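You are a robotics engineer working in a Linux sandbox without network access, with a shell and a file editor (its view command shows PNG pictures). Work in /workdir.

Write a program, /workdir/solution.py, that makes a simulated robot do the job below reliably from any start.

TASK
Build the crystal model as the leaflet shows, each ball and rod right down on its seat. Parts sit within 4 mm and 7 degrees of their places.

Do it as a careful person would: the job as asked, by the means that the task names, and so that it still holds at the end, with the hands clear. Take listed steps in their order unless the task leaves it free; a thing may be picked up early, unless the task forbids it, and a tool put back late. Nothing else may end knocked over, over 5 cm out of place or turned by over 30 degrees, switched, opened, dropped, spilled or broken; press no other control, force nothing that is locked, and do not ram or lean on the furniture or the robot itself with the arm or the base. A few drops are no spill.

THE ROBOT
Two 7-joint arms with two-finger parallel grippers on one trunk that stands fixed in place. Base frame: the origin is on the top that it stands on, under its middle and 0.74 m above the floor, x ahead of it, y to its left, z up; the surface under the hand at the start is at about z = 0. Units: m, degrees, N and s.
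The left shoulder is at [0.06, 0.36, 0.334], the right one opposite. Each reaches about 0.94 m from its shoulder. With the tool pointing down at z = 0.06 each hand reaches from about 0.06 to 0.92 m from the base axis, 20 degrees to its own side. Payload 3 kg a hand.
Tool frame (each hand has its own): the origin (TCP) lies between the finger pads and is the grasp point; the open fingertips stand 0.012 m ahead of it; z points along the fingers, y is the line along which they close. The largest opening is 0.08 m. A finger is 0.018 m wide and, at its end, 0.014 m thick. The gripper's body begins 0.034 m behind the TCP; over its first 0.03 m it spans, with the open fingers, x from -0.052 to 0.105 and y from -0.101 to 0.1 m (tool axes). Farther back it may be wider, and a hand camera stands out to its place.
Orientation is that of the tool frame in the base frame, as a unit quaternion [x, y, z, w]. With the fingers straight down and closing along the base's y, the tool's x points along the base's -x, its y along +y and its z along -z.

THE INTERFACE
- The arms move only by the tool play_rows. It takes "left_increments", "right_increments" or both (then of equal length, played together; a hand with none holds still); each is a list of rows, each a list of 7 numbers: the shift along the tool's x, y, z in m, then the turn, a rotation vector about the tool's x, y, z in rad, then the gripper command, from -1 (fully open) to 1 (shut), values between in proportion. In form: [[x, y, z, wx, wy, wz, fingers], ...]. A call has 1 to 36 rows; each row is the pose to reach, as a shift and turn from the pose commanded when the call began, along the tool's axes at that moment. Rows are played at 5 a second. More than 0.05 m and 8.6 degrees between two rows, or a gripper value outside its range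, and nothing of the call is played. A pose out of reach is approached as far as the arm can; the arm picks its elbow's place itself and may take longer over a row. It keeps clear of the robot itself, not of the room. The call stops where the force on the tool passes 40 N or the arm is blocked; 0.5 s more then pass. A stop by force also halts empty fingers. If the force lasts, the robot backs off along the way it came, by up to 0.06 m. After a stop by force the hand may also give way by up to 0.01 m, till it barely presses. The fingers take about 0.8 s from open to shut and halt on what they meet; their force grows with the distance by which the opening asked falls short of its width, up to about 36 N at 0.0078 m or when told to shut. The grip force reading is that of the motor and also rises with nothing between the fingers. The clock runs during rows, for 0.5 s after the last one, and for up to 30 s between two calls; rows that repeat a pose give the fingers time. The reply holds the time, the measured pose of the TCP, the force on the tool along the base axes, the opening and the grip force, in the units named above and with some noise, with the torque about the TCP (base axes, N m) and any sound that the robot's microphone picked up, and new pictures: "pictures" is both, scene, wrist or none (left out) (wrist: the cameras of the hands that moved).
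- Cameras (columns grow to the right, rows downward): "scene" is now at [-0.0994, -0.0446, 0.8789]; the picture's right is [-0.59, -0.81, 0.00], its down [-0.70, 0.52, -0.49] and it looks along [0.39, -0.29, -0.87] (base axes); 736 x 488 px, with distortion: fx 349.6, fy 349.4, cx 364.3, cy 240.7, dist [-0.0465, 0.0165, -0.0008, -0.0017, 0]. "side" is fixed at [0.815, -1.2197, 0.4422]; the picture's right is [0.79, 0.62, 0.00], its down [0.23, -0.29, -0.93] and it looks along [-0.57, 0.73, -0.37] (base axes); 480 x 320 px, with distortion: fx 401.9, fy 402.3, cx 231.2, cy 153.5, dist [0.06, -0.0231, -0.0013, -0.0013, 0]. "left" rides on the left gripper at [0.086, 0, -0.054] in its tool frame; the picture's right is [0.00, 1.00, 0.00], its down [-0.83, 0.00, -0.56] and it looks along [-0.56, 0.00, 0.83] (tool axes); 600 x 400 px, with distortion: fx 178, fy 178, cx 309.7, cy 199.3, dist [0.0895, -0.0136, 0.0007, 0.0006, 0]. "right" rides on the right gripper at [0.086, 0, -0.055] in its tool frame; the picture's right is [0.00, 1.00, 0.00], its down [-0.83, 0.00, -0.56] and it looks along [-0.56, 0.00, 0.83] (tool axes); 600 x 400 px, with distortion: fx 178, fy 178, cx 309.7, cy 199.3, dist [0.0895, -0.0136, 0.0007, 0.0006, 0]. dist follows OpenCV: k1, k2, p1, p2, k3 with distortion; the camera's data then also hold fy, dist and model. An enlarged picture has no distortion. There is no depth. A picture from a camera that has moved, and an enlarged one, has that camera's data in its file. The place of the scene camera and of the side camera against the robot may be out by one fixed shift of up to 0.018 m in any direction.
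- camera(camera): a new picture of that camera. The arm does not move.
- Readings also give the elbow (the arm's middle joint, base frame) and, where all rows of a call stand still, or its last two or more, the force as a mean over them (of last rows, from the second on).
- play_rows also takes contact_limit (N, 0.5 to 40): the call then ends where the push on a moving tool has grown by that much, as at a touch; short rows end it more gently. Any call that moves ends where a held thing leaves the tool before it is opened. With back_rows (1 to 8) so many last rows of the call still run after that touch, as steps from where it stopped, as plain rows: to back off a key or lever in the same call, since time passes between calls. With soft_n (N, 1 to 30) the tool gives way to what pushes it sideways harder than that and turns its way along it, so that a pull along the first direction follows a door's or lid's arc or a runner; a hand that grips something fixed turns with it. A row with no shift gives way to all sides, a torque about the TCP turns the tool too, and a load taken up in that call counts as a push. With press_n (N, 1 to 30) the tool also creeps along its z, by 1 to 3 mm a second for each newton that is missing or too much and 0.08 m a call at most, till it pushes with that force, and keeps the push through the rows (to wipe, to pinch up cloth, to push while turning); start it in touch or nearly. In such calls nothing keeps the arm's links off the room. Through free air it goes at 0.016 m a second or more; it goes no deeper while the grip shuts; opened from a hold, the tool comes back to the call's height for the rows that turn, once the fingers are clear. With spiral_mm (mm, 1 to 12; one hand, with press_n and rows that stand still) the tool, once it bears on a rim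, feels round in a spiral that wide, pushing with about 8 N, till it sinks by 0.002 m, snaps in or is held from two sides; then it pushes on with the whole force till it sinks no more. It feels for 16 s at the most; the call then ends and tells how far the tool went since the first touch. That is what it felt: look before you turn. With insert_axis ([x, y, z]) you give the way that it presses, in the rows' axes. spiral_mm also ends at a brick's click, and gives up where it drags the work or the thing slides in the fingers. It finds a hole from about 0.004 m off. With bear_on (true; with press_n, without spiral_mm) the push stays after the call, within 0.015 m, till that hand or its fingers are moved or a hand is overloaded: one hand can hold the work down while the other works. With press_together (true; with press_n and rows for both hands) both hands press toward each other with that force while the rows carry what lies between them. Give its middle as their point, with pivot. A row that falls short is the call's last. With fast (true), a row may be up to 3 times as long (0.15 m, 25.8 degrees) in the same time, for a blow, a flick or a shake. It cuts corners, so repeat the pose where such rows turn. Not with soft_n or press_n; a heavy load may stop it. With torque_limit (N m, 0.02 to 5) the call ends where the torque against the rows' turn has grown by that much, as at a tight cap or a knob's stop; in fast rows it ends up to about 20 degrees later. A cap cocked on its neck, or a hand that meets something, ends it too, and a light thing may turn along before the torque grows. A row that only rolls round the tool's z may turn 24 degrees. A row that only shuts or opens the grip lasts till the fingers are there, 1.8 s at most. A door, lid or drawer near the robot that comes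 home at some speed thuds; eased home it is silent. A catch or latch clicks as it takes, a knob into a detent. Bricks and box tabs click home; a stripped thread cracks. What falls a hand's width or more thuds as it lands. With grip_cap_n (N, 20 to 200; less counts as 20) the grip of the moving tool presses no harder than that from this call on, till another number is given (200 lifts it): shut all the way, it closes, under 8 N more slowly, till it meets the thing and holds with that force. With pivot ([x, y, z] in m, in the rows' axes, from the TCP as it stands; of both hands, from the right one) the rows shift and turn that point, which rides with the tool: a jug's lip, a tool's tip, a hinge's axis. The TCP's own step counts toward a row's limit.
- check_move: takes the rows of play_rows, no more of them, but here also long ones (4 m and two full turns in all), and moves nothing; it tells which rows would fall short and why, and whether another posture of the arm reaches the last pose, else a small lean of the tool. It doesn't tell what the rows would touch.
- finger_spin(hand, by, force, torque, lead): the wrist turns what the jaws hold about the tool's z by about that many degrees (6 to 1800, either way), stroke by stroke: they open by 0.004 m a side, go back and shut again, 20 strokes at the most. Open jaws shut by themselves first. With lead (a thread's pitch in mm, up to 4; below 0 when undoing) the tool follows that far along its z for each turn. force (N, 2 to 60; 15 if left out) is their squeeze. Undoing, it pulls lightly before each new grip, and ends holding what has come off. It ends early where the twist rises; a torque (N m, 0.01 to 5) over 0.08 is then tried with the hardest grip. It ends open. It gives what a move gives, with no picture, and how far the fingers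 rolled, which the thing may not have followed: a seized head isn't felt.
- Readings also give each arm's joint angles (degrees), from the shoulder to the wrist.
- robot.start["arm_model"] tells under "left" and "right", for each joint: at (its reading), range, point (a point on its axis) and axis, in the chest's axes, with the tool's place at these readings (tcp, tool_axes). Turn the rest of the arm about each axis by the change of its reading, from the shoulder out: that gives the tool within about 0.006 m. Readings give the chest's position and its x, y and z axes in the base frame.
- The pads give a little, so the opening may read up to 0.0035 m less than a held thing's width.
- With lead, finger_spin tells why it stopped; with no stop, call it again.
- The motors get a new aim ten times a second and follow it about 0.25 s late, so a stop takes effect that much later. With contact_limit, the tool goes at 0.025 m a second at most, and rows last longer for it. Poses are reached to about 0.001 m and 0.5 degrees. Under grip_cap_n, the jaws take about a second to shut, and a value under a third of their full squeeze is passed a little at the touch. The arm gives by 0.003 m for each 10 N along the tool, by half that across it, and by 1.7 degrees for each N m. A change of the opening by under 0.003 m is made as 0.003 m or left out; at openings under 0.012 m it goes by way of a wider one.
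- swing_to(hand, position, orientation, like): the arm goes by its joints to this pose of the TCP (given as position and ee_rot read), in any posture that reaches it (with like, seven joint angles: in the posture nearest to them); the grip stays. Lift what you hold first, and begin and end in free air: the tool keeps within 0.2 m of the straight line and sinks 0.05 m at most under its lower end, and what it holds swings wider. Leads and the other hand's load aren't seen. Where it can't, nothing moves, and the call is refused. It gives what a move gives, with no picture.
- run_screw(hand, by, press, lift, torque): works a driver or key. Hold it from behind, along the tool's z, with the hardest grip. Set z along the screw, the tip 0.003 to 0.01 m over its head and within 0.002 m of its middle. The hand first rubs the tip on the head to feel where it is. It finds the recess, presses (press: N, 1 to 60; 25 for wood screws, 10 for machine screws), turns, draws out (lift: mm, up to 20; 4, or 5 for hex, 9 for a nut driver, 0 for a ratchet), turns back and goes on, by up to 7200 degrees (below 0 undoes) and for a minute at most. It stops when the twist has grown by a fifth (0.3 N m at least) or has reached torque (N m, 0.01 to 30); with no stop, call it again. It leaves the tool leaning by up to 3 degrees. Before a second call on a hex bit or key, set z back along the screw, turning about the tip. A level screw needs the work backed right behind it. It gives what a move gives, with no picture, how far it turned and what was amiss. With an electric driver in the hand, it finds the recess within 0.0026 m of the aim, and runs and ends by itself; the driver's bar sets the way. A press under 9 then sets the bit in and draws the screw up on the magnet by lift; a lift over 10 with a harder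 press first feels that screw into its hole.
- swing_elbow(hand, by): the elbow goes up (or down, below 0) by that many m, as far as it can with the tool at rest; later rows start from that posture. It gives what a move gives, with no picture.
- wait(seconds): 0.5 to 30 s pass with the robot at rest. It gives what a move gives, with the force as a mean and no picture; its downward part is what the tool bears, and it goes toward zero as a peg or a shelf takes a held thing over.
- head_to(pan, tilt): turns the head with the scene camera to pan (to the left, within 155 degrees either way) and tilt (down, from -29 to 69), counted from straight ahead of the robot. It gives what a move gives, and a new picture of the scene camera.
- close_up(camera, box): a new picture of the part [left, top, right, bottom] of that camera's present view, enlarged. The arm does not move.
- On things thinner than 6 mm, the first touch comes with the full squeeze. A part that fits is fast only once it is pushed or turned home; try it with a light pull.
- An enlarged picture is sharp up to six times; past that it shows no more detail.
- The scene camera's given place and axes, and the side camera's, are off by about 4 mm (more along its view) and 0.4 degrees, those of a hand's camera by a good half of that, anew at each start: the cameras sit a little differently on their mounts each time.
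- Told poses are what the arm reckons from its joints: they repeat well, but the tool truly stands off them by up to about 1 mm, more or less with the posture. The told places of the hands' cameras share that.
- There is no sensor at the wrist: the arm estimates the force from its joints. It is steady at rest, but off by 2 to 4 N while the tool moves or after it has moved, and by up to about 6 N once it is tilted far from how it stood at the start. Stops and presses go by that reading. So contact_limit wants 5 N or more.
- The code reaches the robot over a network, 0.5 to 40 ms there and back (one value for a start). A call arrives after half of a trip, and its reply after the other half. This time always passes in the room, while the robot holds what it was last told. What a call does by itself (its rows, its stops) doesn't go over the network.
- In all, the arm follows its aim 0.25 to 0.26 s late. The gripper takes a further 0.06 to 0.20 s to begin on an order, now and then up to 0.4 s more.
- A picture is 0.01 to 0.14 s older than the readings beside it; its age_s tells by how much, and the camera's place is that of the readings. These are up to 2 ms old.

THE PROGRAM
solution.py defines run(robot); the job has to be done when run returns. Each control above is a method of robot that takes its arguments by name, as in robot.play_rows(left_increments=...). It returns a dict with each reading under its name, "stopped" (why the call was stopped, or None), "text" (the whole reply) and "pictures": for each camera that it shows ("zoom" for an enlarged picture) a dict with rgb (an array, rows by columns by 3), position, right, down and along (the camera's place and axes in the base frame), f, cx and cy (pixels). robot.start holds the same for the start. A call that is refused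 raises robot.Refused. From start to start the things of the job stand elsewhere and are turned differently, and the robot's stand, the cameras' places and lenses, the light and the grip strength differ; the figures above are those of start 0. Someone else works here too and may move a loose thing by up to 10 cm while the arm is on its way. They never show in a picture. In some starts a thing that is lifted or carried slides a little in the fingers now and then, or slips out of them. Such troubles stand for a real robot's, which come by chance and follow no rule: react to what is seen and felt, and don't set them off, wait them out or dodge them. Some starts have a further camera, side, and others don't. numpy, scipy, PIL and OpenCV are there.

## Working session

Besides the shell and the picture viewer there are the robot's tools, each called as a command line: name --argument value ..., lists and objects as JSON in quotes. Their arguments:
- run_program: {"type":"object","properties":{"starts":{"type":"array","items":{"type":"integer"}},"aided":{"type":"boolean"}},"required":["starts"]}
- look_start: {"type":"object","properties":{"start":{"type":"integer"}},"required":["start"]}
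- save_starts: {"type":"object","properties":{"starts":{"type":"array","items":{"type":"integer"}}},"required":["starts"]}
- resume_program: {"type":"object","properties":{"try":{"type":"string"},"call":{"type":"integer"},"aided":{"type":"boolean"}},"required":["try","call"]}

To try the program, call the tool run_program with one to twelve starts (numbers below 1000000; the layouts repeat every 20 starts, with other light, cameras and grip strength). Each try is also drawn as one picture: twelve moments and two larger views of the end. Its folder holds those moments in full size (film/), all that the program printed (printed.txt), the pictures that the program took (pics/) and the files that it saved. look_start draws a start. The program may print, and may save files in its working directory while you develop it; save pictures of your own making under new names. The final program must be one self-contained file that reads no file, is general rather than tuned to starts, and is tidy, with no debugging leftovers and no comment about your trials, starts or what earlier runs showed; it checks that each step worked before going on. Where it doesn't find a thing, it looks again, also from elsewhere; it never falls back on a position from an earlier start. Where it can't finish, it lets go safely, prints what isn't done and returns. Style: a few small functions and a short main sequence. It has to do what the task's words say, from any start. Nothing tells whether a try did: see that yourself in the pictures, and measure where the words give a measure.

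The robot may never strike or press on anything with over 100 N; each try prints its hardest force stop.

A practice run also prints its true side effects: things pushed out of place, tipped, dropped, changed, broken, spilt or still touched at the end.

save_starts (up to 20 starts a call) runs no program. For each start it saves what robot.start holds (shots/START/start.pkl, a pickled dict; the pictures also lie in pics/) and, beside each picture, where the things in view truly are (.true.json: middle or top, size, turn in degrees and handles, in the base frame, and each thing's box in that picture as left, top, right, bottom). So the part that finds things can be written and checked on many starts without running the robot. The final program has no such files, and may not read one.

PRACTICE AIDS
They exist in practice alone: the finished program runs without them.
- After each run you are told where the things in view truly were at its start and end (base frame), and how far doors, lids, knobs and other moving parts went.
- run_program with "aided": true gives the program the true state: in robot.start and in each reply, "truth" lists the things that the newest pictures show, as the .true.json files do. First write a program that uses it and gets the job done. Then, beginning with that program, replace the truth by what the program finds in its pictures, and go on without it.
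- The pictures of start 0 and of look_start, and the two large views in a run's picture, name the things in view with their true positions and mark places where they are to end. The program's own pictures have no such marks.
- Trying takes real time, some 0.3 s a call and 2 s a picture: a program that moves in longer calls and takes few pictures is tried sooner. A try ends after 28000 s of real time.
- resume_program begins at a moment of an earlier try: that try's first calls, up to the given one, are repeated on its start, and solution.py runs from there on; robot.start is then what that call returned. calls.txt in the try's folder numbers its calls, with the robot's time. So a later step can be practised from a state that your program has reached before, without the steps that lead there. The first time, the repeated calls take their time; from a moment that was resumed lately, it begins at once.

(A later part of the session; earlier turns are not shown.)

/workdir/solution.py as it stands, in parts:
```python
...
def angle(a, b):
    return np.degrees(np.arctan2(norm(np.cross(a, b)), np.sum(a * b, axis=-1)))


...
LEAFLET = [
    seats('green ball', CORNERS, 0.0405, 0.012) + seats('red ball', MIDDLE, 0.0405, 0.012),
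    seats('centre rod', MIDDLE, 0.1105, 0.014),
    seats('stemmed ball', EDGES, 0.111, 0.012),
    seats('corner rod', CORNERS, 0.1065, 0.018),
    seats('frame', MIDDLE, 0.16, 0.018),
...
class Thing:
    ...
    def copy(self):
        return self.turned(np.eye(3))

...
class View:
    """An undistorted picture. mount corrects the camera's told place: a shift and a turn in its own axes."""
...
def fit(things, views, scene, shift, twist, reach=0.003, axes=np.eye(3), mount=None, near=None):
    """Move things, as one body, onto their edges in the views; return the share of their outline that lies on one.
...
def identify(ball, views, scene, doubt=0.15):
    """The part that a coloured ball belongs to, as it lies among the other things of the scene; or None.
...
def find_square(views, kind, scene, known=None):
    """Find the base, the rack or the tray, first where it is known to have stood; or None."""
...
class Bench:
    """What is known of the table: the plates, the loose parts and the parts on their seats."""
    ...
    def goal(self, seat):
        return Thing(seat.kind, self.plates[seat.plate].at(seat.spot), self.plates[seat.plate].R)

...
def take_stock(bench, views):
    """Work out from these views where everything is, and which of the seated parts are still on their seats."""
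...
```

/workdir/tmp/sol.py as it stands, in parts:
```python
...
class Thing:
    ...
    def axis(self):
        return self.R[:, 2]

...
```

View /workdir/tmp/a.png

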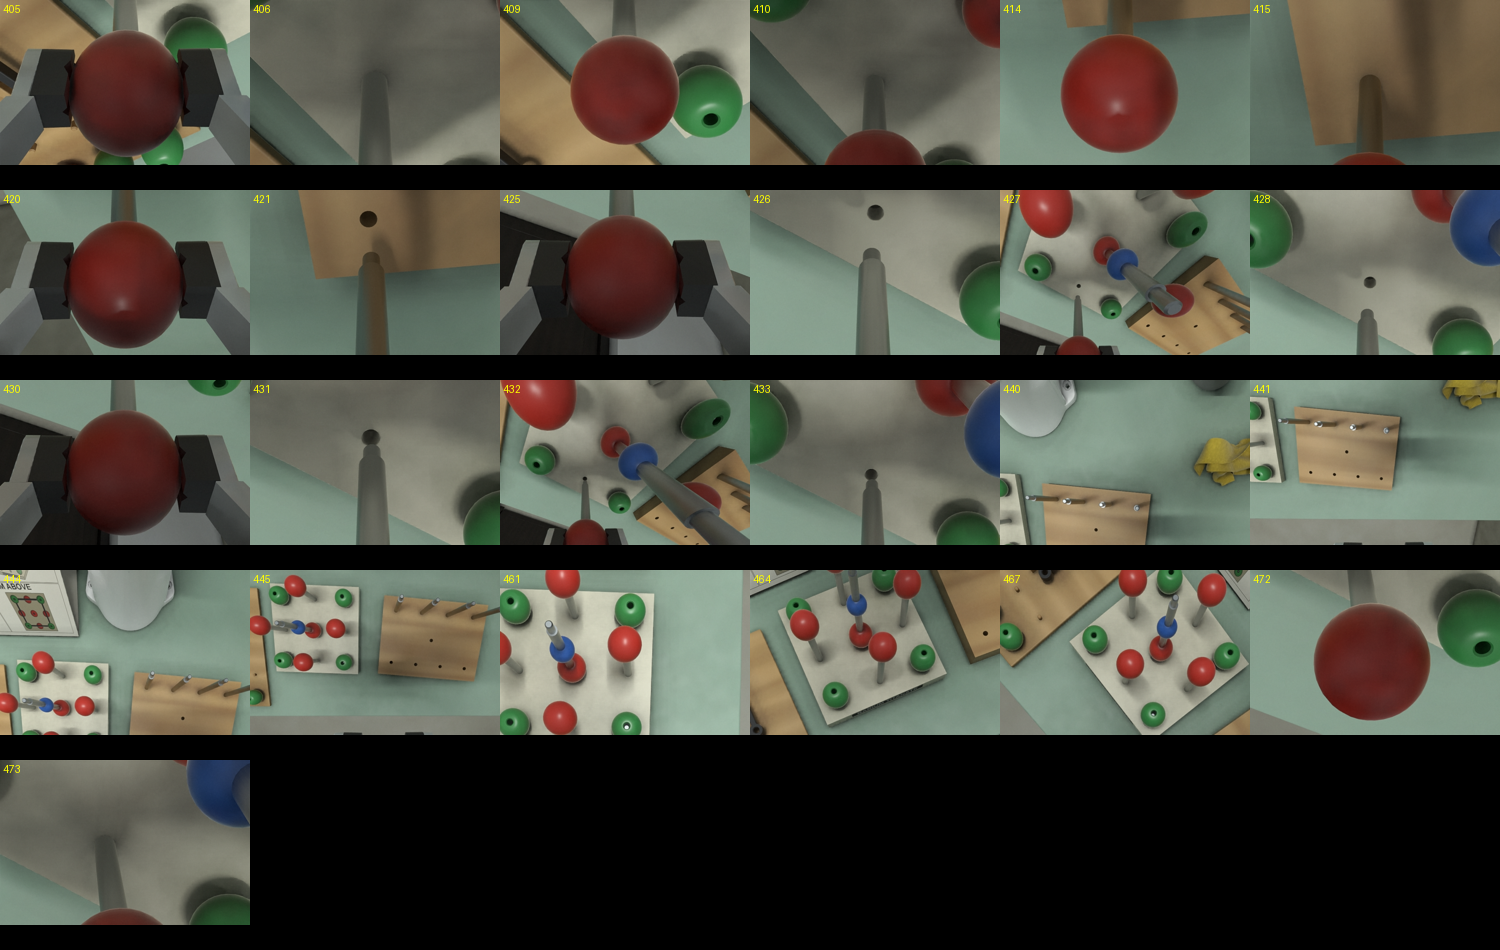

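```bash
cd /workdir; cat src/b_vision.py; sed -n '/^class Arm/,$p' src/d_arm.py; cat runs/030_start96/pics/461_zoom.json
```

```text
# ---------------------------------------------------------------- pictures

# Weights of log red, green and blue that give more on a surface of that tone than beside it.
TINTS = {'green': (-0.5, 1, -0.5), 'red': (1, -1, 0), 'blue': (-0.5, -0.5, 1), 'wood': (1, -0.5, -0.5),
         'light': (1, 0, 0), 'dark': (-0.4, -0.4, -0.2), 'metal': (0, 0, 0), 'bore': (0, 0, 0)}
STEEL = (0.2, -1, 0.8)          # likewise for steel against the mat and the plates, whatever the shadows and highlights
CHROMA = {'green': (-0.6, -0.42), 'red': (1.0, -0.08), 'blue': (-0.35, 0.53)}      # log red/green, log blue/green


def camera_pose(picture):
    axes = np.array([picture[k] for k in ('right', 'down', 'along')]).T
    return np.array(picture['position']), Rot.from_matrix(axes).as_matrix()


class View:
    """An undistorted picture. mount corrects the camera's told place: a shift and a turn in its own axes."""

    def __init__(self, picture, mount, fingers=()):
        soft = cv2.GaussianBlur(picture['rgb'].astype('f4'), (0, 0), 0.8)
        self.root, self.log = np.sqrt(soft), np.log(soft + 4)
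        steel = cv2.GaussianBlur(self.log @ np.float32(STEEL), (0, 0), 1.0)
        self.steel = np.maximum(steel, np.percentile(steel[::8, ::8], 40)).astype('f4')
        self.size = np.array(soft.shape[1::-1])
        self.f, self.centre = picture['f'], np.array([picture['cx'], picture['cy']])
        self.told, self.fingers = camera_pose(picture), fingers
        self.remount(mount)

    def remount(self, mount):
        self.p = self.told[0] + self.told[1] @ mount[:3]
        self.R = self.told[1] @ Rot.from_rotvec(mount[3:]).as_matrix()

    def project(self, points):
        q = (points - self.p) @ self.R
        depth = np.maximum(q[..., 2], 0.005)
        return self.centre + self.f * q[..., :2] / depth[..., None], depth

    def rays(self, uv):
        return unit(np.c_[(uv - self.centre) / self.f, np.ones(len(uv))]) @ self.R.T

    def shows(self, uv, margin=3):
        return np.all((uv >= margin) & (uv <= self.size - 1 - margin), axis=-1)

    def tint(self, tone):
        return self.log @ np.float32(TINTS[tone])

    def patches(self, colour):
        chroma = self.log[..., ::2] - self.log[..., 1:2] + [0, 0.08]
        a, b = np.array(CHROMA[colour]) / norm(np.array(CHROMA[colour])) ** 2
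        return (chroma @ [a, b] - 0.6 * np.abs(chroma @ [-b, a]) > 0.48).astype('u1')

    def sample(self, image, uv):
        flat = uv.reshape(-1, 2).astype('f4')
        grid = np.resize(flat, (len(flat) // 1000 + 1, 1000, 2))
        values = cv2.remap(image, grid, None, cv2.INTER_LINEAR, borderMode=cv2.BORDER_REPLICATE)
        return values.reshape(-1, *image.shape[2:])[:len(flat)].reshape(uv.shape[:-1] + image.shape[2:])

    def hull(self, cloud):
        """The corners of a convex cloud's outline, in space and in the picture."""
        uv = self.project(cloud)[0]
        corners = cv2.convexHull(uv.astype('f4'), returnPoints=False).ravel()
        return cloud[corners], uv[corners]

    def cover(self, things):
        """A test of which points of a thing show in the picture, with these things and the fingers in the way.
        Points that are to show alone must have none of the things behind them either."""
        nearest, owner = np.full(self.size[::-1], 9.0, 'f4'), np.full(self.size[::-1], -2, 'f4')
        clouds = [(i, t.at(cloud)) for i, t in enumerate(things) for cloud, _ in t.shape.solids]
        clouds = [(self.project(c)[1].min(), i, c) for i, c in clouds + [(-2, cloud) for cloud in self.fingers]]
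        for depth, i, cloud in sorted((c for c in clouds if c[0] > 0.01), key=lambda c: -c[0]):
            corners = np.round(self.hull(cloud)[1]).astype('i4')
            for image, value in ((nearest, float(depth)), (owner, i)):
                cv2.polylines(cv2.fillConvexPoly(image, corners, value), [corners], True, value, 4)
        slabs = [t for t in things if t.kind in ('base', 'rack')]

        def seen(thing, points, alone=False):
            uv, depth = self.project(points)
            u, v = np.moveaxis(np.clip(np.round(uv), 0, self.size - 1).astype(int), -1, 0)
            own = owner[v, u] == (things.index(thing) if thing in things else -1)
            clear = self.shows(uv) & (own | (nearest[v, u] > (8 if alone else depth)))
            for slab in slabs:
                eye, q, (x, y, top) = slab.local(self.p), slab.local(points), slab.shape.box[1]
                crossing = eye + (q - eye) * (eye[2] - top) / np.maximum(eye[2] - q[..., 2:], 1e-6)
                beside = np.any(np.abs([q[..., :2], crossing[..., :2]]) > (x, y), axis=-1)
                clear &= (q[..., 2] > top - 0.001) | beside.all(axis=0)
            return clear

        return seen

    def contrast(self, uv, normal, span):
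        """How plainly an edge across the normal shows within span of each point, from 0 to 1."""
        along = normal[..., ::-1] * [1, -1]
        across, beside = (norm(self.sample(self.root, uv + span * d) - self.sample(self.root, uv - span * d))
                          for d in (normal, along))
        plain = np.maximum(across - beside, 0)
        return plain / (plain + 0.6)

    def edges(self, uv, normal, reach, tints):
        """How far along its normal the likeliest edge lies from each point, and its strength."""
        t = np.arange(-np.ceil(reach) - 1, np.ceil(reach) + 1.1, 0.5)
        lines = uv[:, None] + t[:, None] * normal[:, None]
        along = (normal[:, ::-1] * [1, -1])[:, None]
        profile = sum(self.sample(self.root, lines + k * along) for k in (-1.5, 0, 1.5)) / 3
        slope = profile[:, 2:] - profile[:, :-2]
        strength = norm(slope) * (np.sum(slope / (profile[:, 1:-1] + 1) * tints[:, None], axis=2) <= 0)
        before, here, after = strength[:, :-2], strength[:, 1:-1], strength[:, 2:]
        merit = (here >= before) * (here > after) * here / (here + 0.8) * np.exp(-(t[2:-2] / reach) ** 2)
        best = np.arange(len(uv)), merit.argmax(axis=1)
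        bend = np.maximum(2 * here[best] - before[best] - after[best], 1e-6)
        offset = t[2:-2][best[1]] + np.clip(0.25 * (after[best] - before[best]) / bend, -0.25, 0.25)
        return offset, here[best] * (merit[best] > 0)


def within(polygon, uv, margin=0.0):
    sides = unit(np.roll(polygon, -1, axis=0) - polygon)[:, ::-1] * [1, -1]
    return np.max(uv @ sides.T - np.sum(sides * polygon, axis=1), axis=1) < margin


def outline(view, thing, seen):
    """Rows for the visible points of a thing's outline and marks: place, normal in the picture, tone and piece."""
    shape, rows = thing.shape, [np.zeros((0, 7))]
    hulls = [(cloud[:, 2].mean(), view.hull(thing.at(cloud))[1]) for cloud, _ in shape.solids]
    for i, (cloud, tone, side) in enumerate([(*solid, 0) for solid in shape.solids] + shape.marks):
        if side and shape.box is None and side * unit(view.p - thing.at(cloud[0])) @ thing.axis < 0.3:
            continue
        points, corners = view.hull(thing.at(cloud))
        depth = view.project(points)[1]
        if depth.max() < 0.02 or np.any(corners.min(axis=0) > view.size) or np.any(corners.max(axis=0) < 0):
            continue
        sides = np.roll(points, -1, axis=0) - points
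        ends = np.r_[0, np.cumsum(norm(sides))]
        s = np.linspace(0, ends[-1], int(np.clip(ends[-1] * view.f / depth.mean() / 4, 16, 300)), endpoint=False)
        k = np.searchsorted(ends, s, 'right') - 1
        P = points[k] + (s - ends[k])[:, None] * unit(sides)[k]
        uv, keep = view.project(P)[0], seen(thing, P)
        for j, (z, hull) in enumerate(hulls):
            if j != i and side * (z - cloud[0, 2]) >= 0:
                keep &= ~within(hull, uv, 1.0)
        normal = unit(view.project(P + 0.001 * unit(sides)[k])[0] - uv)[:, ::-1] * [1, -1]
        rows.append(np.c_[P, normal, np.tile([list(TINTS).index(tone), i], (len(P), 1))][keep])
    return np.vstack(rows)


def edge_equations(view, things, seen, reach, near):
    """For each outline point: its edge's offset and the reach in pixels, its weight, piece and how motions move it."""
    rows = np.vstack([outline(view, thing, seen) + np.eye(7)[6] * 100 * i for i, thing in enumerate(things)])
    if near is not None:
        rows = rows[norm(rows[:, :3] - near) < 0.026]
    if len(rows) < 8:
        return None
    P, normal, tones = rows[:, :3], rows[:, 3:5], np.eye(len(TINTS))[rows[:, 5].astype(int)]
    uv, depth = view.project(P)
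    zoom, piece = view.f / depth, rows[:, 6].astype(int)
    reach = max(1.5, reach * np.median(zoom))
    offset, strength = view.edges(uv, normal, reach, tones @ list(TINTS.values()))
    variance = 0.16 + (0.00015 * zoom) ** 2
    weight = np.clip(strength / 0.3 - 0.5, 0, 1) * 15 / (np.bincount(piece)[piece] + 30) / variance
    slant = np.sum((uv - view.centre) * normal, axis=1) / view.f
    push = (np.c_[normal, -slant] * zoom[:, None]) @ view.R.T
    effect = np.c_[push, np.cross(P - things[0].p, push), -push @ view.R, -np.cross(P - view.p, push) @ view.R,
                   tones * zoom[:, None]]
    return offset, np.full(len(P), reach), weight, piece, effect


def fit(things, views, scene, shift, twist, reach=0.003, axes=np.eye(3), mount=None, near=None):
    """Move things, as one body, onto their edges in the views; return the share of their outline that lies on one.

    shift (m) and twist (degrees) tell how far they may be off along and about the axes. A given mount is refined too.
    Where near is given, only the outline close to that point counts. The edges of each tone may all lie a little
    inside or outside, as shiny rims do. In the share, small pieces count almost as much as large ones.
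    """
    covers = [view.cover(scene) for view in views]
    spread = np.r_[np.ones(3) * shift, np.ones(3) * np.radians(twist),
                   np.repeat([0.0025, 0.004], 3) * (mount is not None), np.full(len(TINTS), 0.00015)]
    scale = np.diag(spread)
    scale[:6, :6] = np.kron(np.eye(2), axes) * spread[:6]
    total = 0 * spread
    for width in np.geomspace(reach, 0.0004, 7):
        found = [e for e in (edge_equations(v, things, seen, width, near) for v, seen in zip(views, covers)) if e]
        if not found:
            return 0.0
        offset, pixels, weight, piece, effect = (np.concatenate(column) for column in zip(*found))
        effect, step = effect @ scale, 0 * spread
        for _ in range(6):
            miss = offset - effect @ step
            w = weight / (1 + (miss / (0.35 * pixels)) ** 2) ** 2
            step = np.linalg.solve(effect.T * w @ effect + np.eye(len(step)), effect.T * w @ offset - total)
        total[:12], motion = total[:12] + step[:12], scale @ step
        pivot, R = things[0].p, Rot.from_rotvec(motion[3:6]).as_matrix()
        for thing in things:
            thing.p, thing.R = pivot + motion[:3] + R @ (thing.p - pivot), R @ thing.R
        if mount is not None:
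            mount += motion[6:12]
            for view in views:
                view.remount(mount)
    return np.average((weight > 0) & (np.abs(miss) < 0.6 * pixels), weights=1 / (np.bincount(piece)[piece] + 20))
class Arm:
    """The right arm with its camera, and its load (in the tool's axes) with the span at which it was gripped."""

    def __init__(self, robot):
        self.robot, self.state, self.linkage = robot, robot.start, Linkage(robot.start)
        self.opening, self.load, self.span, self.mount = 0.08, None, 0.0, np.zeros(6)
        self.lens = robot.start['pictures'].get('right') or robot.camera(camera='right')['pictures']['right']
        self.eye = Thing('camera', *camera_pose(self.lens)).seen_from(*self.pose)

    @property
    def pose(self):
        return np.array(self.state['right_position']), Rot.from_quat(self.state['right_ee_rot']).as_matrix()

    @property
    def gap(self):
        return self.state['right_finger_gap']

    def held(self):
        return [self.load.moved(*self.pose)] if self.load else []

    def note(self, reply):
        """Take in the readings after a move."""
        self.state = reply
        if self.load and (self.gap < 0.4 * self.span or 'left the tool' in str(reply.get('stopped'))):
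            kind, self.load = self.load.kind, None
            raise Trouble(f'the {kind} slipped out of the fingers')

    def rows(self, poses):
        p0, R0 = self.pose
        fingers, spin, rows = float(np.clip(1 - self.opening / 0.04, -1, 1)), np.zeros(3), []
        for p, R in poses:
            short = Rot.from_matrix(R0.T @ R).as_rotvec()
            spin = min(short, short - 2 * np.pi * unit(short), key=lambda way: norm(way - spin))
            rows.append([*((p - p0) @ R0).tolist(), *spin.tolist(), fingers])
        return rows

    def play(self, poses, **limits):
        self.note(self.robot.play_rows(right_increments=self.rows(poses), **limits))

    def follow(self, poses, step=0.04, **limits):
        """Go through the poses, by at most step a row, and come to rest; returns why it was stopped, if it was."""
        steps = in_steps([self.pose, *poses, poses[-1]], step)
        while steps:
            turned = np.array([norm(row[3:6]) for row in self.rows(steps[:36])])
            count = int(np.argmax(np.r_[turned > 2.8, True]))
            self.play(steps[:count], **limits)
            if self.state['stopped']:
                return self.state['stopped']
            if 'out of reach' in self.state['text'] and apart(self.pose, steps[count - 1]) > 0.005:
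                raise Trouble('a pose was out of reach')
            steps = steps[count:]
        return None

    def move(self, poses, step=0.04, **limits):
        stopped = self.follow(poses, step, **limits)
        if stopped:
            raise Trouble(f'a move was stopped: {stopped}')

    def hardship(self, poses, things):
        return self.linkage.hardship(np.radians([self.state['right_joint angles']]), [self.pose] + poses, things)[0]

    def hardships(self, poses, things):
        """For each posture that it can take up at the hub, how hard the way from there through the poses is."""
        return self.linkage.hardship(self.linkage.postures, [HUB] + poses, things)

    def reaches(self, poses):
        """Whether the arm can go through these poses from where it is."""
        keys = [poses[i] for i in np.unique(np.linspace(0, len(poses) - 1, 36).round().astype(int))]
        try:
            return 'every row is in reach' in self.robot.check_move(right_increments=self.rows(keys))['text']
        except self.robot.Refused:
            return False

    def swing(self, joints):
        """Take up another posture at the hub."""
        with suppress(self.robot.Refused):
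            self.note(self.robot.swing_to(hand='right', position=HUB[0].tolist(), like=np.degrees(joints).tolist(),
                                          orientation=Rot.from_matrix(HUB[1]).as_quat().tolist()))

    def grip(self, opening):
        self.opening = opening
        self.play([self.pose] * 2)

    def picture(self, box, in_the_way=()):
        p, R = self.pose
        fingers = [p + block(*corners) @ R.T for corners in hand_boxes(self.gap)[:5]]
        fingers += [thing.at(cloud) for thing in in_the_way for cloud, _ in thing.shape.solids]
        reply = self.robot.close_up(camera='right', box=[int(edge) for edge in box])
        return View(reply['pictures']['zoom'], self.mount, fingers)

    def look(self, points, margin=6):
        """An enlarged picture of the part of the camera's view that holds these points."""
        q = self.eye.moved(*self.pose).local(points)
        xy = np.clip(q[:, :2] / np.maximum(q[:, 2:], 0.01), -1.5, 1.5)
        squared, k = np.sum(xy ** 2, axis=1, keepdims=True), self.lens.get('dist', (0, 0))
        uv = self.lens['f'] * xy * (1 + k[0] * squared + k[1] * squared ** 2) + [self.lens['cx'], self.lens['cy']]
        size = np.array(self.lens['rgb'].shape[1::-1])
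        low, high = np.clip(uv.min(axis=0) - margin, 0, size), np.clip(uv.max(axis=0) + margin, 0, size)
        half = size * np.clip(np.max((high - low) / size), 1 / 6, 1) / 2
        middle = np.clip((low + high) / 2, half, size - half)
        return self.picture([*(middle - half), *(middle + half)])

    def viewpoint(self, target, yaw, tilt, distance):
        """The pose from which the camera has the target a little above the middle of its picture."""
        R = tool(yaw, tilt)
        return target - R @ (self.eye.p + distance * self.eye.R @ unit(np.array([0, -0.4, 1]))), R
{"position": [0.3651, -0.6291, 0.4911], "right": [1.0, -0.0045, -0.002], "down": [-0.0043, -0.9972, 0.0748], "along": [-0.0022, -0.0748, -0.9972], "f": 851.7, "cx": 301.0, "cy": 525.3, "age_s": 0.04}
```

```bash
cd /workdir; cat src/a_shapes.py; sed -n 60,100p src/c_find.py; cat dev/mk.sh; ls dev
```

```text
"""Build the barium titanate model of the leaflet with the right arm and its hand camera.

Every thing is a known shape whose pose is fitted to its outline in enlarged pictures. The same shapes serve to
choose grips and ways that touch nothing else. Units are m, degrees and N; poses are in the robot's base frame.
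"""
import itertools
from contextlib import suppress
from dataclasses import dataclass, field

import cv2
import numpy as np
from scipy.spatial import cKDTree
from scipy.spatial.transform import Rotation as Rot

UP = np.array([0.0, 0.0, 1.0])


# ---------------------------------------------------------------- geometry

def norm(v):
    return np.linalg.norm(v, axis=-1)


def unit(v):
    return v / np.maximum(norm(v), 1e-12)[..., None]


def turn(axis, degrees):
    return Rot.from_euler(axis, degrees, degrees=True).as_matrix()


def angle(a, b):
    return np.degrees(np.arctan2(norm(np.cross(a, b)), np.sum(a * b, axis=-1)))


def heading(v):
    return np.degrees(np.arctan2(v[..., 1], v[..., 0]))


def align(a, b):
    """The smallest rotation that takes direction a to direction b."""
    return Rot.from_rotvec(unit(np.cross(a, b) + [1e-9, 0, 0]) * np.radians(angle(a, b))).as_matrix()


def directions(step):
    """Directions about that many degrees apart, all round."""
    k = np.arange(int(41253 / step ** 2)) + 0.5
    z = 1 - 2 * k / len(k)
    return np.vstack([UP, np.c_[np.sqrt(1 - z * z) * np.cos(2.39996 * k), np.sqrt(1 - z * z) * np.sin(2.39996 * k), z]])


def spokes(ways, n):
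    """n directions square to each of these ways."""
    first = unit(np.cross(ways, [0.3, 0.9, 0.1]))
    return np.stack([np.cos(a) * first + np.sin(a) * np.cross(ways, first) for a in np.arange(n) * 2 * np.pi / n], -2)


def lathe(profile, at=(0, 0), n=24):
    a = np.linspace(0, 2 * np.pi, n, endpoint=False)
    return np.vstack([np.c_[at[0] + r * np.cos(a), at[1] + r * np.sin(a), np.full(n, z)] for r, z in profile])


def globe(r, half):
    latitude = np.linspace(-1, 1, 25) * np.arcsin(half / r)
    return lathe(zip(r * np.cos(latitude), r * np.sin(latitude)), n=48)


def block(low, high):
    return np.array(list(itertools.product(*zip(low, high))), float)


def beads(a, b, r, step=0.006):
    """A row of spheres (x, y, z, radius) from a to b."""
    n = int(norm(np.subtract(b, a)) / step) + 2
    return np.c_[np.linspace(a, b, n), np.full(n, r)]


# ---------------------------------------------------------------- the kit

@dataclass
class Shape:
    solids: list                # convex point clouds, each with its tone
    marks: list                 # flat figures, each with its tone and the way it faces along z
    beads: np.ndarray           # spheres that fill it, to keep clear of
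    width: float = 0.0          # between the fingers
    foot: float = 0.0           # from its origin down to the end that goes onto the seat
    hold: float = 0.0           # from its origin up to where it is gripped
    colour: str = ''
    radius: float = 0.0         # of its ball
    stems: tuple = ()           # spans along z of bare shaft
    box: np.ndarray = None      # the low and high corner of a slab


def ball_shape(colour, r, flat=None):
    """A ball; one that is flat at this distance from its middle has a bore."""
    mouths = [(lathe([(0.0038, s * 0.0155)]), 'bore', s) for s in (1, -1) if flat]
    return Shape([(globe(r, flat or r), colour)], mouths, np.array([[0, 0, 0, r]]), 2 * r, flat or r, 0, colour, r)


def rod_shape(low, high, tips, colour='', r=0.0, hold=0.0):
    """A shaft from low to high with thinner tips of the given lengths, and maybe a ball at its origin."""
    solids, shoulders = [(lathe([(0.005, low), (0.005, high)]), 'metal')], []
    for end, tip in zip((low, high), (-tips[0], tips[1])):
        if tip:
            profile = [(0.0035, end), (0.0035, end + tip - np.sign(tip) * 0.001), (0.0025, end + tip)]
            solids.append((lathe(profile), 'metal'))
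            shoulders += [(lathe([(0.005, end)]), 'metal', np.sign(tip))] * bool(hold)
    filling = beads([0, 0, low - tips[0] + 0.005], [0, 0, high + tips[1] - 0.005], 0.005)
    if r:
        solids.append((globe(r, r), colour))
        filling = np.vstack([filling, [0, 0, 0, r]])
    stems = [(a, b) for a, b in ((low, -r), (r, high)) if b - a > 0.02]
    return Shape(solids, shoulders, filling, 0.01 if hold else 2 * r, tips[0] - low, hold, colour, r, stems)


def slab_shape(x, y, top, tone, holes=(), solids=(), filling=()):
    rim = np.array([(-x, -y, top), (x, -y, top), (x, y, top), (-x, y, top)])
    marks = [(rim, tone, 1)] + [(lathe([(0.004, top)], at), 'dark', 1) for at in holes]
    filling = np.vstack([beads(rim[i - 1], rim[i], -0.002, 0.012) for i in range(4)] + list(filling))
    return Shape(list(solids), marks, filling, box=np.array([(-x, -y, 0), (x, y, top)]))


def base_plate():
    pegs = [lathe([(0.0035, 0.024), (0.0035, 0.035), (0.0025, 0.036)], at) for at in CORNERS + MIDDLE]
    collars = [lathe([(0.0075, BASE_TOP), (0.0075, 0.024)], at) for at in CORNERS + MIDDLE]
    filling = [[*at, z, 0.005] for at in CORNERS + MIDDLE for z in (0.025, 0.031)]
    return slab_shape(0.1, 0.1, BASE_TOP, 'light', EDGES, [(cloud, 'metal') for cloud in pegs + collars], [filling])


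def square_frame():
    ends = [(CORNERS[i - 1], CORNERS[i]) for i in range(4)]
    bars = [block([*np.minimum(a, b) - 0.0037, -0.0036], [*np.maximum(a, b) + 0.0037, 0.0036]) for a, b in ends]
    eyes = [lathe([(0.0095, -0.0039), (0.0095, 0.0039)], at) for at in CORNERS]
    filling = [beads([*a, 0], [*b, 0], 0.0055) for a, b in ends] + [[[*at, 0, 0.01] for at in CORNERS]]
    return Shape([(cloud, 'metal') for cloud in bars + eyes], [], np.vstack(filling), 0.008, 0.004)


CORNERS = [(0.07, 0.07), (-0.07, 0.07), (-0.07, -0.07), (0.07, -0.07)]
EDGES = [(0.07, 0), (0, 0.07), (-0.07, 0), (0, -0.07)]
MIDDLE = [(0, 0)]
RACK_HOLES = [(x, y) for x in (-0.06, 0.06) for y in (-0.09, -0.03, 0.03, 0.09)] + MIDDLE
PLATES, BORED = ('base', 'rack', 'tray'), ('green ball', 'red ball')
BASE_TOP, RACK_TOP, TRAY_TOP = 0.022, 0.025, 0.008
RESTS = np.vstack([beads((-0.14, y, 0.013), (0.02, y, 0.013), 0.004) for y in (-0.045, 0.045)] +    # the tray's rails
                  [(x, 0.054 * k, 0.011, 0.003) for x in (0.06, 0.115) for k in range(-2, 3)])      # and its studs
SHAPES = {
    'green': ball_shape('green', 0.019),
    'red': ball_shape('red', 0.018),
    'blue': ball_shape('blue', 0.013),
    'green ball': ball_shape('green', 0.019, 0.0165),
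    'red ball': ball_shape('red', 0.018, 0.0165),
    'stemmed ball': rod_shape(-0.089, 0, (0.012, 0), 'red', 0.018),
    'centre rod': rod_shape(-0.0535, 0.0535, (0.014, 0.014), 'blue', 0.013, hold=0.041),
    'corner rod': rod_shape(-0.0495, 0.0495, (0.018, 0.018), hold=0.039),
    'frame': square_frame(),
    'base': base_plate(),
    'rack': slab_shape(0.09, 0.12, RACK_TOP, 'light', RACK_HOLES),
    'tray': slab_shape(0.145, 0.135, TRAY_TOP, 'wood', filling=[RESTS]),
    'rests': Shape([], [], RESTS),
    'leaflet': slab_shape(0.14, 0.3, 0.1, 'light'),
}


@dataclass(frozen=True)
class Seat:
    kind: str
    spot: tuple                 # of the seated part's origin, in the axes of its plate
    depth: float                # how far the part sinks from its first touch
    plate: str


def seats(kind, spots, z, depth, plate='base'):
    return [Seat(kind, (*at, z), depth, plate) for at in spots]


LEAFLET = [
    seats('green ball', CORNERS, 0.0405, 0.012) + seats('red ball', MIDDLE, 0.0405, 0.012),
    seats('centre rod', MIDDLE, 0.1105, 0.014),
    seats('stemmed ball', EDGES, 0.111, 0.012),
    seats('corner rod', CORNERS, 0.1065, 0.018),
    seats('frame', MIDDLE, 0.16, 0.018),
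    seats('green ball', CORNERS, 0.1805, 0.01) + seats('red ball', MIDDLE, 0.1805, 0.014),
]
SPARE = [                       # where a part can be set down on the way
    *seats('stemmed ball', RACK_HOLES, 0.114, 0.012, 'rack'), *seats('corner rod', RACK_HOLES, 0.0745, 0.018, 'rack'),
    *seats('centre rod', RACK_HOLES, 0.0785, 0.014, 'rack'),
    *seats('frame', [(-0.058, 0)], 0.021, 0.008, 'tray')]


@dataclass(eq=False)
class Thing:
    kind: str
    p: np.ndarray
    R: np.ndarray = field(default_factory=lambda: np.eye(3))

    @property
    def shape(self):
        return SHAPES[self.kind]

    @property
    def axis(self):
        return self.R[:, 2]

    def at(self, local):
        return self.p + np.asarray(local) @ self.R.T

    def local(self, points):
        return (points - self.p) @ self.R

    def beads(self):
        return np.c_[self.at(self.shape.beads[:, :3]), self.shape.beads[:, 3]]

    def moved(self, p, R=np.eye(3)):
        """The same thing, carried along by a frame at p with axes R."""
        return Thing(self.kind, p + R @ self.p, R @ self.R)

    def turned(self, R):
        return Thing(self.kind, self.p, R @ self.R)

    def copy(self):
        return self.turned(np.eye(3))

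    def seen_from(self, p, R):
        return Thing(self.kind, (self.p - p) @ R, R.T @ self.R)


def extent(thing, margin=0.008):
    spheres = thing.beads()
    return block(np.min(spheres[:, :3] - spheres[:, 3:], axis=0) - margin,
                 np.max(spheres[:, :3] + spheres[:, 3:], axis=0) + margin)


def box_distance(points, box):
    return norm(np.maximum(np.maximum(box[0] - points, points - box[1]), 0))


def distances(a, b):
    """For each bead of the first thing, its room from the second; below 0 where it cuts into that."""
    own, other = a.beads(), b.beads()
    room = np.min(norm(own[:, None, :3] - other[:, :3]) - other[:, 3], axis=1)
    if b.shape.box is not None:
        room = np.minimum(room, box_distance(b.local(own[:, :3]), b.shape.box))
    return room - own[:, 3]


def distance(a, b):
    return distances(a, b).min()


def hand_boxes(gap):
    """The gripper in its own axes, as pairs of low and high corners; the fingers come first."""
    w = gap / 2
    fingers = [((-0.009, w, -0.008), (0.009, w + 0.014, 0.012)), ((-0.011, w, -0.034), (0.011, w + 0.027, -0.008))]
    fingers += [((a[0], -b[1], a[2]), (b[0], -a[1], b[2])) for a, b in fingers]
    return np.array(fingers + [
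        ((-0.023, -0.103, -0.05), (0.023, 0.103, -0.034)), ((-0.027, -0.103, -0.07), (0.027, 0.103, -0.05)),
        ((-0.032, -0.103, -0.115), (0.032, 0.103, -0.07)), ((-0.053, -0.017, -0.086), (-0.029, 0.017, -0.043)),
        ((0.074, -0.014, -0.083), (0.11, 0.014, -0.047)), ((0.03, -0.01, -0.098), (0.08, 0.01, -0.066)),
        ((-0.045, -0.09, -0.165), (0.045, 0.045, -0.105)), ((-0.06, -0.06, -0.29), (0.06, 0.06, -0.165))])
            found.append(Thing(colour, p))
    return found


def aloft(points, scene):
    """Which points lie above the table and the plates."""
    outside = [box_distance(t.local(points + 0.003 * UP), t.shape.box) > 0 for t in scene if t.kind in PLATES]
    return np.all([points[..., 2] > -0.003] + outside, axis=0)


def showing(views, points):
    return [view for view in views if view.shows(view.project(points)[0]).any()]


def shaft_contrast(views, scene, a, b):
    """How plainly both sides of a shaft show, for each pair of end points a and b."""
    points = a[:, None] + np.linspace(0.04, 0.96, 12)[:, None] * (b - a)[:, None]
    total, count = np.zeros(len(a)), 4
    for view in showing(views, points):
        side = 0.005 * unit(np.cross((b - a)[:, None], points - view.p))
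        left, right = view.project(points + side)[0], view.project(points - side)[0]
        width, normal = norm(left - right), unit(left - right)
        seen = view.cover(scene)(None, points) & (norm(left[:, :1] - left[:, -1:]) > 2 * width)
        span = np.maximum(0.12 * width, 1.2)[..., None]
        plain = np.sqrt(view.contrast(left, normal, span) * view.contrast(right, normal, span))
        total, count = total + np.sum(seen * plain, axis=1), count + seen.sum(axis=1)
    return total / count


def aim_stem(part, views, scene, ways):
    """The rod turned about its ball to those of these ways that the views bear out best."""
    scene, guesses = scene + [Thing(part.shape.colour, part.p)], []
    merit = np.mean([shaft_contrast(views, scene, part.p + low * ways, part.p + high * ways)
                     for low, high in part.shape.stems], axis=0)
    for _ in range(5):
        way = ways[merit.argmax()]
        merit[angle(ways, way) < 5] = -1
        guesses.append(part.turned(align(part.axis, way)))
    return guesses


#!/bin/bash
cd /workdir; cat src/*.py > solution.py; [ "$1" = clean ] || python3 -c "print(open('dev/wrap.py').read().replace('@SAB@',open('dev/sab.json').read()))" >> solution.py; python3 -m py_compile solution.py && wc -l solution.py
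e1.py
e2.py
e3.py
e4.py
e5.py
e6.py
e7.py
e8.py
lib0.py
mk.sh
mont.py
ov.py
sab.json
sab025.json
sum.py
vis.py
wrap.py
```

```bash
cd /workdir; cat > tmp/t30.py <<'E'
import sys, json, glob, numpy as np
from PIL import Image
sys.path.insert(0,'/workdir')
import importlib.util
spec=importlib.util.spec_from_file_location('S', sys.argv[1] if len(sys.argv)>1 else '/workdir/solution.py'); S=importlib.util.module_from_spec(spec); sys.modules['S']=S; spec.loader.exec_module(S)
D='/workdir/runs/030_start96/pics/'
mount=np.zeros(6)
def V(i):
    p=json.load(open(D+'%03d_zoom.json'%i)); p['rgb']=np.array(Image.open(D+'%03d_zoom.png'%i).convert('RGB'))
    return S.View(p,mount)
first=[V(i) for i in (6,7,11,12,15,16,20,21,24,25)]
base=S.find_square(first,'base',[])
views=[V(i) for i in (30,33,37)]+first
for reach in (0.006,0.002):
    S.fit([base],views,[base],(0.005,0.005,0.001),(0,0,2),reach,mount=mount)
print('mount',mount.round(4), base.p)
class A:
    load=None
    def held(self): return []
b=S.Bench(A())
S.take_stock(b,[V(i) for i in (6,7,11,12,15,16,20,21,24,25)])
for step in S.LEAFLET[:2]: b.filled|=set(step)
for s in S.LEAFLET[2]:
    print(s, b.goal(s).p.round(3))
    if b.goal(s).p[0]<0.35: b.filled.add(s)
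views=[V(i) for i in (440,441,444,445,448,449,452,453,457,458)]
S.take_stock(b,views)
print(len(b.built))
for t in b.loose: print(t.kind,t.p.round(4),S.angle(t.axis,S.UP).round(1))
part=[t for t in b.loose if t.kind=='stemmed ball'][0]
others=[t for t in b.things if t is not part]
v2=[V(i) for i in (461,464,467)]
q=S.identify(S.Thing('red',part.p),v2,others,1.15)
print('second',q.kind,q.p.round(4),S.angle(q.axis,S.UP).round(1))
b.loose=[q if t is part else t for t in b.loose]
v3=[V(472),V(473)]
for reach in (0.003,0.008):
    r=q.copy(); sc=[r if t is q else t for t in b.things]
    print(reach,S.fit([r],v3,sc,(0.002,0.002,0.0007),3,reach),r.p.round(4),S.angle(r.axis,S.UP).round(1))
E
python3 tmp/t30.py
```

```text
mount [-0.0007 -0.0028  0.0026 -0.0047  0.009  -0.0006] [ 3.01402009e-01 -5.11336225e-01 -4.62485038e-04]
Seat(kind='stemmed ball', spot=(0.07, 0, 0.111), depth=0.012, plate='base') [ 0.304 -0.441  0.111]
Seat(kind='stemmed ball', spot=(0, 0.07, 0.111), depth=0.012, plate='base') [ 0.231 -0.509  0.111]
Seat(kind='stemmed ball', spot=(-0.07, 0, 0.111), depth=0.012, plate='base') [ 0.299 -0.581  0.111]
Seat(kind='stemmed ball', spot=(0, -0.07, 0.111), depth=0.012, plate='base') [ 0.371 -0.514  0.111]
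9
green ball [ 0.4633 -0.6773  0.0247] 0.0
green ball [ 0.4616 -0.8395  0.0243] 0.0
green ball [ 0.4626 -0.7314  0.0247] 0.0
green ball [ 0.4604 -0.8938  0.0248] 0.0
red ball [ 0.4622 -0.7854  0.0243] 0.0
stemmed ball [ 0.3671 -0.5072  0.1103] 21.0
frame [ 0.2886 -0.7829  0.0214] 0.0
corner rod [ 0.27   -0.1439  0.0746] 0.0
corner rod [ 0.2649 -0.2033  0.0747] 0.0
corner rod [ 0.2601 -0.2633  0.0744] 0.0
corner rod [ 0.2551 -0.3233  0.0748] 0.0
second stemmed ball [ 0.3663 -0.5065  0.1106] 0.0
0.003 0.5270552147239264 [ 0.3669 -0.5063  0.1104] 1.2
0.008 0.9860541183467143 [ 0.367  -0.5063  0.1104] 5.5
```

```bash
cd /workdir; cat >> tmp/t30.py <<'E'
print('as spot_part does it:')
for reach in (0.003,0.008):
    r=q.copy(); sc=[r if t is q else t for t in b.things]
    print(reach,S.fit([r],v3,sc,(0.002,0.002,0.0007),(0.3,0.3,2) if q.axis[2]>0.9999 else 3,reach),r.p.round(4),S.angle(r.axis,S.UP).round(1))
E
python3 tmp/t30.py | tail -3; cat dev/wrap.py; cat dev/sab.json; cat tmp/ed.py; grep -n "WAYS =" src/*.py
```

```text
as spot_part does it:
0.003 0.5079007730863988 [ 0.3669 -0.5063  0.1104] 0.0
0.008 0.1490503312229583 [ 0.368  -0.5105  0.1106] 0.1


# ================= development wrapper =================
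import pickle as _pk, time as _tm, sys as _sys, os as _os, traceback as _tb
_LOGF=open('log.txt','w'); _REC=[]; _S={'n':0,'t':0,'truth':[],'fit':0}
def _log(*a):
    print(f"[{_S['n']:4d} {_S['t']:6.1f}]",*a,file=_LOGF); _LOGF.flush()
def _mm(v): return '('+' '.join(f'{x*1e3:.1f}' for x in v)+')'
class _Robot:
    def __init__(s,r): s._r=r; s.start=r.start; s.Refused=r.Refused
    def __getattr__(s,name):
        f=getattr(s._r,name)
        def g(**k):
            _S['n']+=1
            if name=='play_rows' and 'drop' in _S:
                row,g_=_S.pop('drop'); rows=k['right_increments']
                if row>=len(rows)-1: _S['drop']=max(0,row-len(rows)-2),g_
                else:
                    for x in rows[row:]: x[6]=g_
                    f(**k); _log('SABOTAGE row',row,'of',len(rows)); _S['n']+=1; k=dict(right_increments=[[0,0,0,0,0,0,1]]*3)
            try: r=f(**k)
            except s._r.Refused as e:
                _log('REFUSED',name,e); _S['n']-=1; raise
            if 'clock' in r: _S['t']=r['clock']
            if r.get('truth'): _S['truth']=r['truth']
            extra=[l[:160] for l in r['text'].split('\n') if l and not l.startswith(('left_','right_','chest','head','clock','right joints allow','stopped in'))]
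            if name in ('swing_elbow','swing_to') or name=='play_rows' and 'right_increments' in k:
                err=''
                if 'goal' in _S:
                    (p,R),ld=_S.pop('goal'); p1,R1=np.array(r['right_position']),Rot.from_quat(r['right_ee_rot']).as_matrix(); tip=ld.at([0,0,-ld.shape.foot]) if ld else np.zeros(3)
                    err='err '+_mm(p1-p)+(' tip '+_mm(p1+R1@tip-p-R@tip) if ld else '')
                _log('  play' if name=='play_rows' else '  '+name,len(k.get('right_increments',())),k.get('contact_limit',''),_mm(r['right_position']),err,'F',r['right_force'],'gap',r['right_finger_gap'],'q',np.round(r['right_joint angles']).astype(int),'elb',np.round(r['right_elbow'],2),(r['stopped'] or '')[:70],extra or '')
            elif name=='check_move' and 'every row is in reach' not in r['text']: _log('  check',r['text'][:260].replace('\n',' '))
            elif name=='close_up': r['pictures']['zoom']['call']=_S['n']
            return r
        return g
_P0=Arm.play
def _play(s,poses,**k):
    _S['goal']=poses[-1],s.load; return _P0(s,poses,**k)
Arm.play=_play
_V0=View.__init__
def _vinit(s,picture,mount,fingers=()):
    _V0(s,picture,mount,fingers); s.meta={k:v for k,v in picture.items() if k!='rgb'}; s.mount=mount
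View.__init__=_vinit
def _pack(t): return (t.kind,t.p.copy(),t.R.copy())
def _truth(t):
    key={'base':'base','frame':'frame','stemmed ball':'stemmed'}.get(t.kind,t.kind); c=t.at([0,0,{'base':.018,'stemmed ball':-.0415}.get(t.kind,0)])
    T=[x for x in _S['truth'] if key in x['name'] and (t.kind!='red ball' or 'stemmed' not in x['name']) and norm(np.array(x['centre'])-c)<.025]
    return f"true-est {_mm(np.array(T[0]['centre'])-c)} tilt {T[0]['tilt']}" if T else ''
_fit0=fit
def fit(things,views,scene,shift,twist,reach=0.003,axes=np.eye(3),mount=None,near=None):
    who=_sys._getframe(1).f_code.co_name; b=things[0].copy()
    if who=='relocate': who=_sys._getframe(2).f_code.co_name
    rec=dict(who=who,n=_S['n'],things=[scene.index(t) if t in scene else _pack(t) for t in things],scene=[_pack(t) for t in scene],views=[(v.meta,v.fingers,v.mount.copy()) for v in views],args=(shift,twist,reach,axes,None,near))
    s=_fit0(things,views,scene,shift,twist,reach,axes,mount,near); t=things[0]
    rec['after']=[_pack(x) for x in things]; rec['share']=s
    if who=='match': who='spot_load' if _sys._getframe(2).f_code.co_name=='settle' else ''; rec['who']=who
    if who in ('calibrate','spot_load','spot_part','spot_seat','put'):
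        _REC.append(rec); _log(f'#{len(_REC)-1}',who+'*'*(near is not None),t.kind,f'share {s:.2f} d',_mm((t.p-b.p)@axes),'rot',np.round(np.degrees(Rot.from_matrix(t.R@b.R.T).as_rotvec())@axes,1),f'tilt {angle(t.axis,UP):.1f}',_truth(t))
    return s
def _wrap(name,after=None):
    f=globals()[name]
    def g(*a,**k):
        t=_tm.process_time()
        try: r=f(*a,**k)
        except Trouble as e:
            _log('TROUBLE in',name,':',e); raise
        if after: after(a,r,_tm.process_time()-t)
        return r
    globals()[name]=g
def _keep(who,views,things):
    _REC.append(dict(who=who,n=_S['n'],views=[(v.meta,v.fingers,v.mount.copy()) for v in views],scene=[_pack(x) for x in things],things=[],after=[])); return f'#{len(_REC)-1}'
def _desc(x): return f'{x.kind} {_mm(x.p)} tilt {angle(x.axis,UP):.0f} head {heading(x.axis):.0f} {_truth(x)}'
def _stock(a,r,t):
    b=a[0]; _log(_keep('stock',a[1],b.things),f'STOCK cpu {t:.1f} mount',_mm(b.arm.mount),'missing',{k:missing(b,k) for k in OPENING if missing(b,k)},'built',len(b.built),[_desc(x) for x in b.loose if angle(x.axis,UP)>2])
_wrap('take_stock',_stock)
_id0=identify
def identify(ball,views,scene,*a):
    r=_id0(ball,views,scene,*a)
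    if _sys._getframe(1).f_code.co_name=='second_look': _log(_keep('second',views,scene+[r]*bool(r)),'SECOND',r and _desc(r))
    return r
_wrap('find_rod',lambda a,r,t:_log(_keep('shafts',a[0],a[1]+[r]*bool(r)),f'SHAFTS cpu {t:.1f}',r and _desc(r)))
_wrap('slips',lambda a,r,t:_log(_keep('slips',a[2],a[0].things+[a[1]]),'SEARCH',a[1].kind))
import json as _js
_START=_os.getcwd().rsplit('start',1)[-1]; _SAB=_js.loads('''@SAB@''').get(_START,[]); _CNT={}
class _Done(Exception): pass
_STRESS=bool(_SAB)
def _took(a,r,t):
    b=a[0]; arm=b.arm; k=arm.load.kind; ax=arm.load.axis; _S['none']=0
    _log(f'TOOK {k} cpu {t:.1f} posture',np.round(posture(*arm.pose),2),'load',_mm(arm.load.p),f'tilt {np.degrees(np.arctan2(ax[0],-ax[2])):.0f} roll {np.degrees(np.arcsin(ax[1])):.0f}','SNATCH' if not b.targets else 'TOSPARE' if b.targets[0] in SPARE else '')
    if _SAB and len(b.built)>=_SAB[0][0] and not b.strays() and b.targets and b.targets[0] not in SPARE and arm.held()[0].axis[2]>.98:
        _S['drop']=_SAB[0][1],1-(arm.gap+.014)/.04; _S['until']=len(b.built); _SAB.pop(0)
_wrap('take',_took)
_t1=take
def take(b):
    if _STRESS and not _SAB and len(b.built)>_S['until'] and not b.strays() and not any(missing(b,k) for k in OPENING): _log('TROUBLE none: STRESS PASSED'); raise _Done
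    try: _t1(b)
    except Trouble as e:
        _S['none']=_S.get('none',0)+('picked up' in str(e))
        if _STRESS and _S['none']>1: _log('TROUBLE none: STRESS FAILED'); raise _Done
        raise
_wrap('put',lambda a,r,t:_log(f'PUT {a[1].kind} {len(a[0].built)} cpu {t:.1f} posture',np.round(posture(*a[0].arm.pose),2)))
_wrap('press_home',lambda a,r,t:_log(f'  short {r*1e3:.1f}'))
for _n in ('carry','survey','set_down'): _wrap(_n)
_run0=run
def run(robot):
    np.set_printoptions(suppress=True,linewidth=200)
    try: _run0(_Robot(robot))
    except _Done: print('practice stress test ended early')
    except Exception:
        _log(_tb.format_exc()); raise
    finally: _log(f'END cpu {_tm.process_time():.0f}'); _pk.dump(_REC,open('rec.pkl','wb'))
{}
def sub(p,a,b):
    p='/workdir/src/'+p; s=open(p).read(); assert s.count(a)==1,(p,a,s.count(a)); open(p,'w').write(s.replace(a,b))
def cut(p,a,z,b):
    p='/workdir/src/'+p; s=open(p).read(); i=s.index(a); j=s.index(z,i) if z else len(s); open(p,'w').write(s[:i]+b+s[j:])
src/c_find.py:7:WAYS = directions(2)
```

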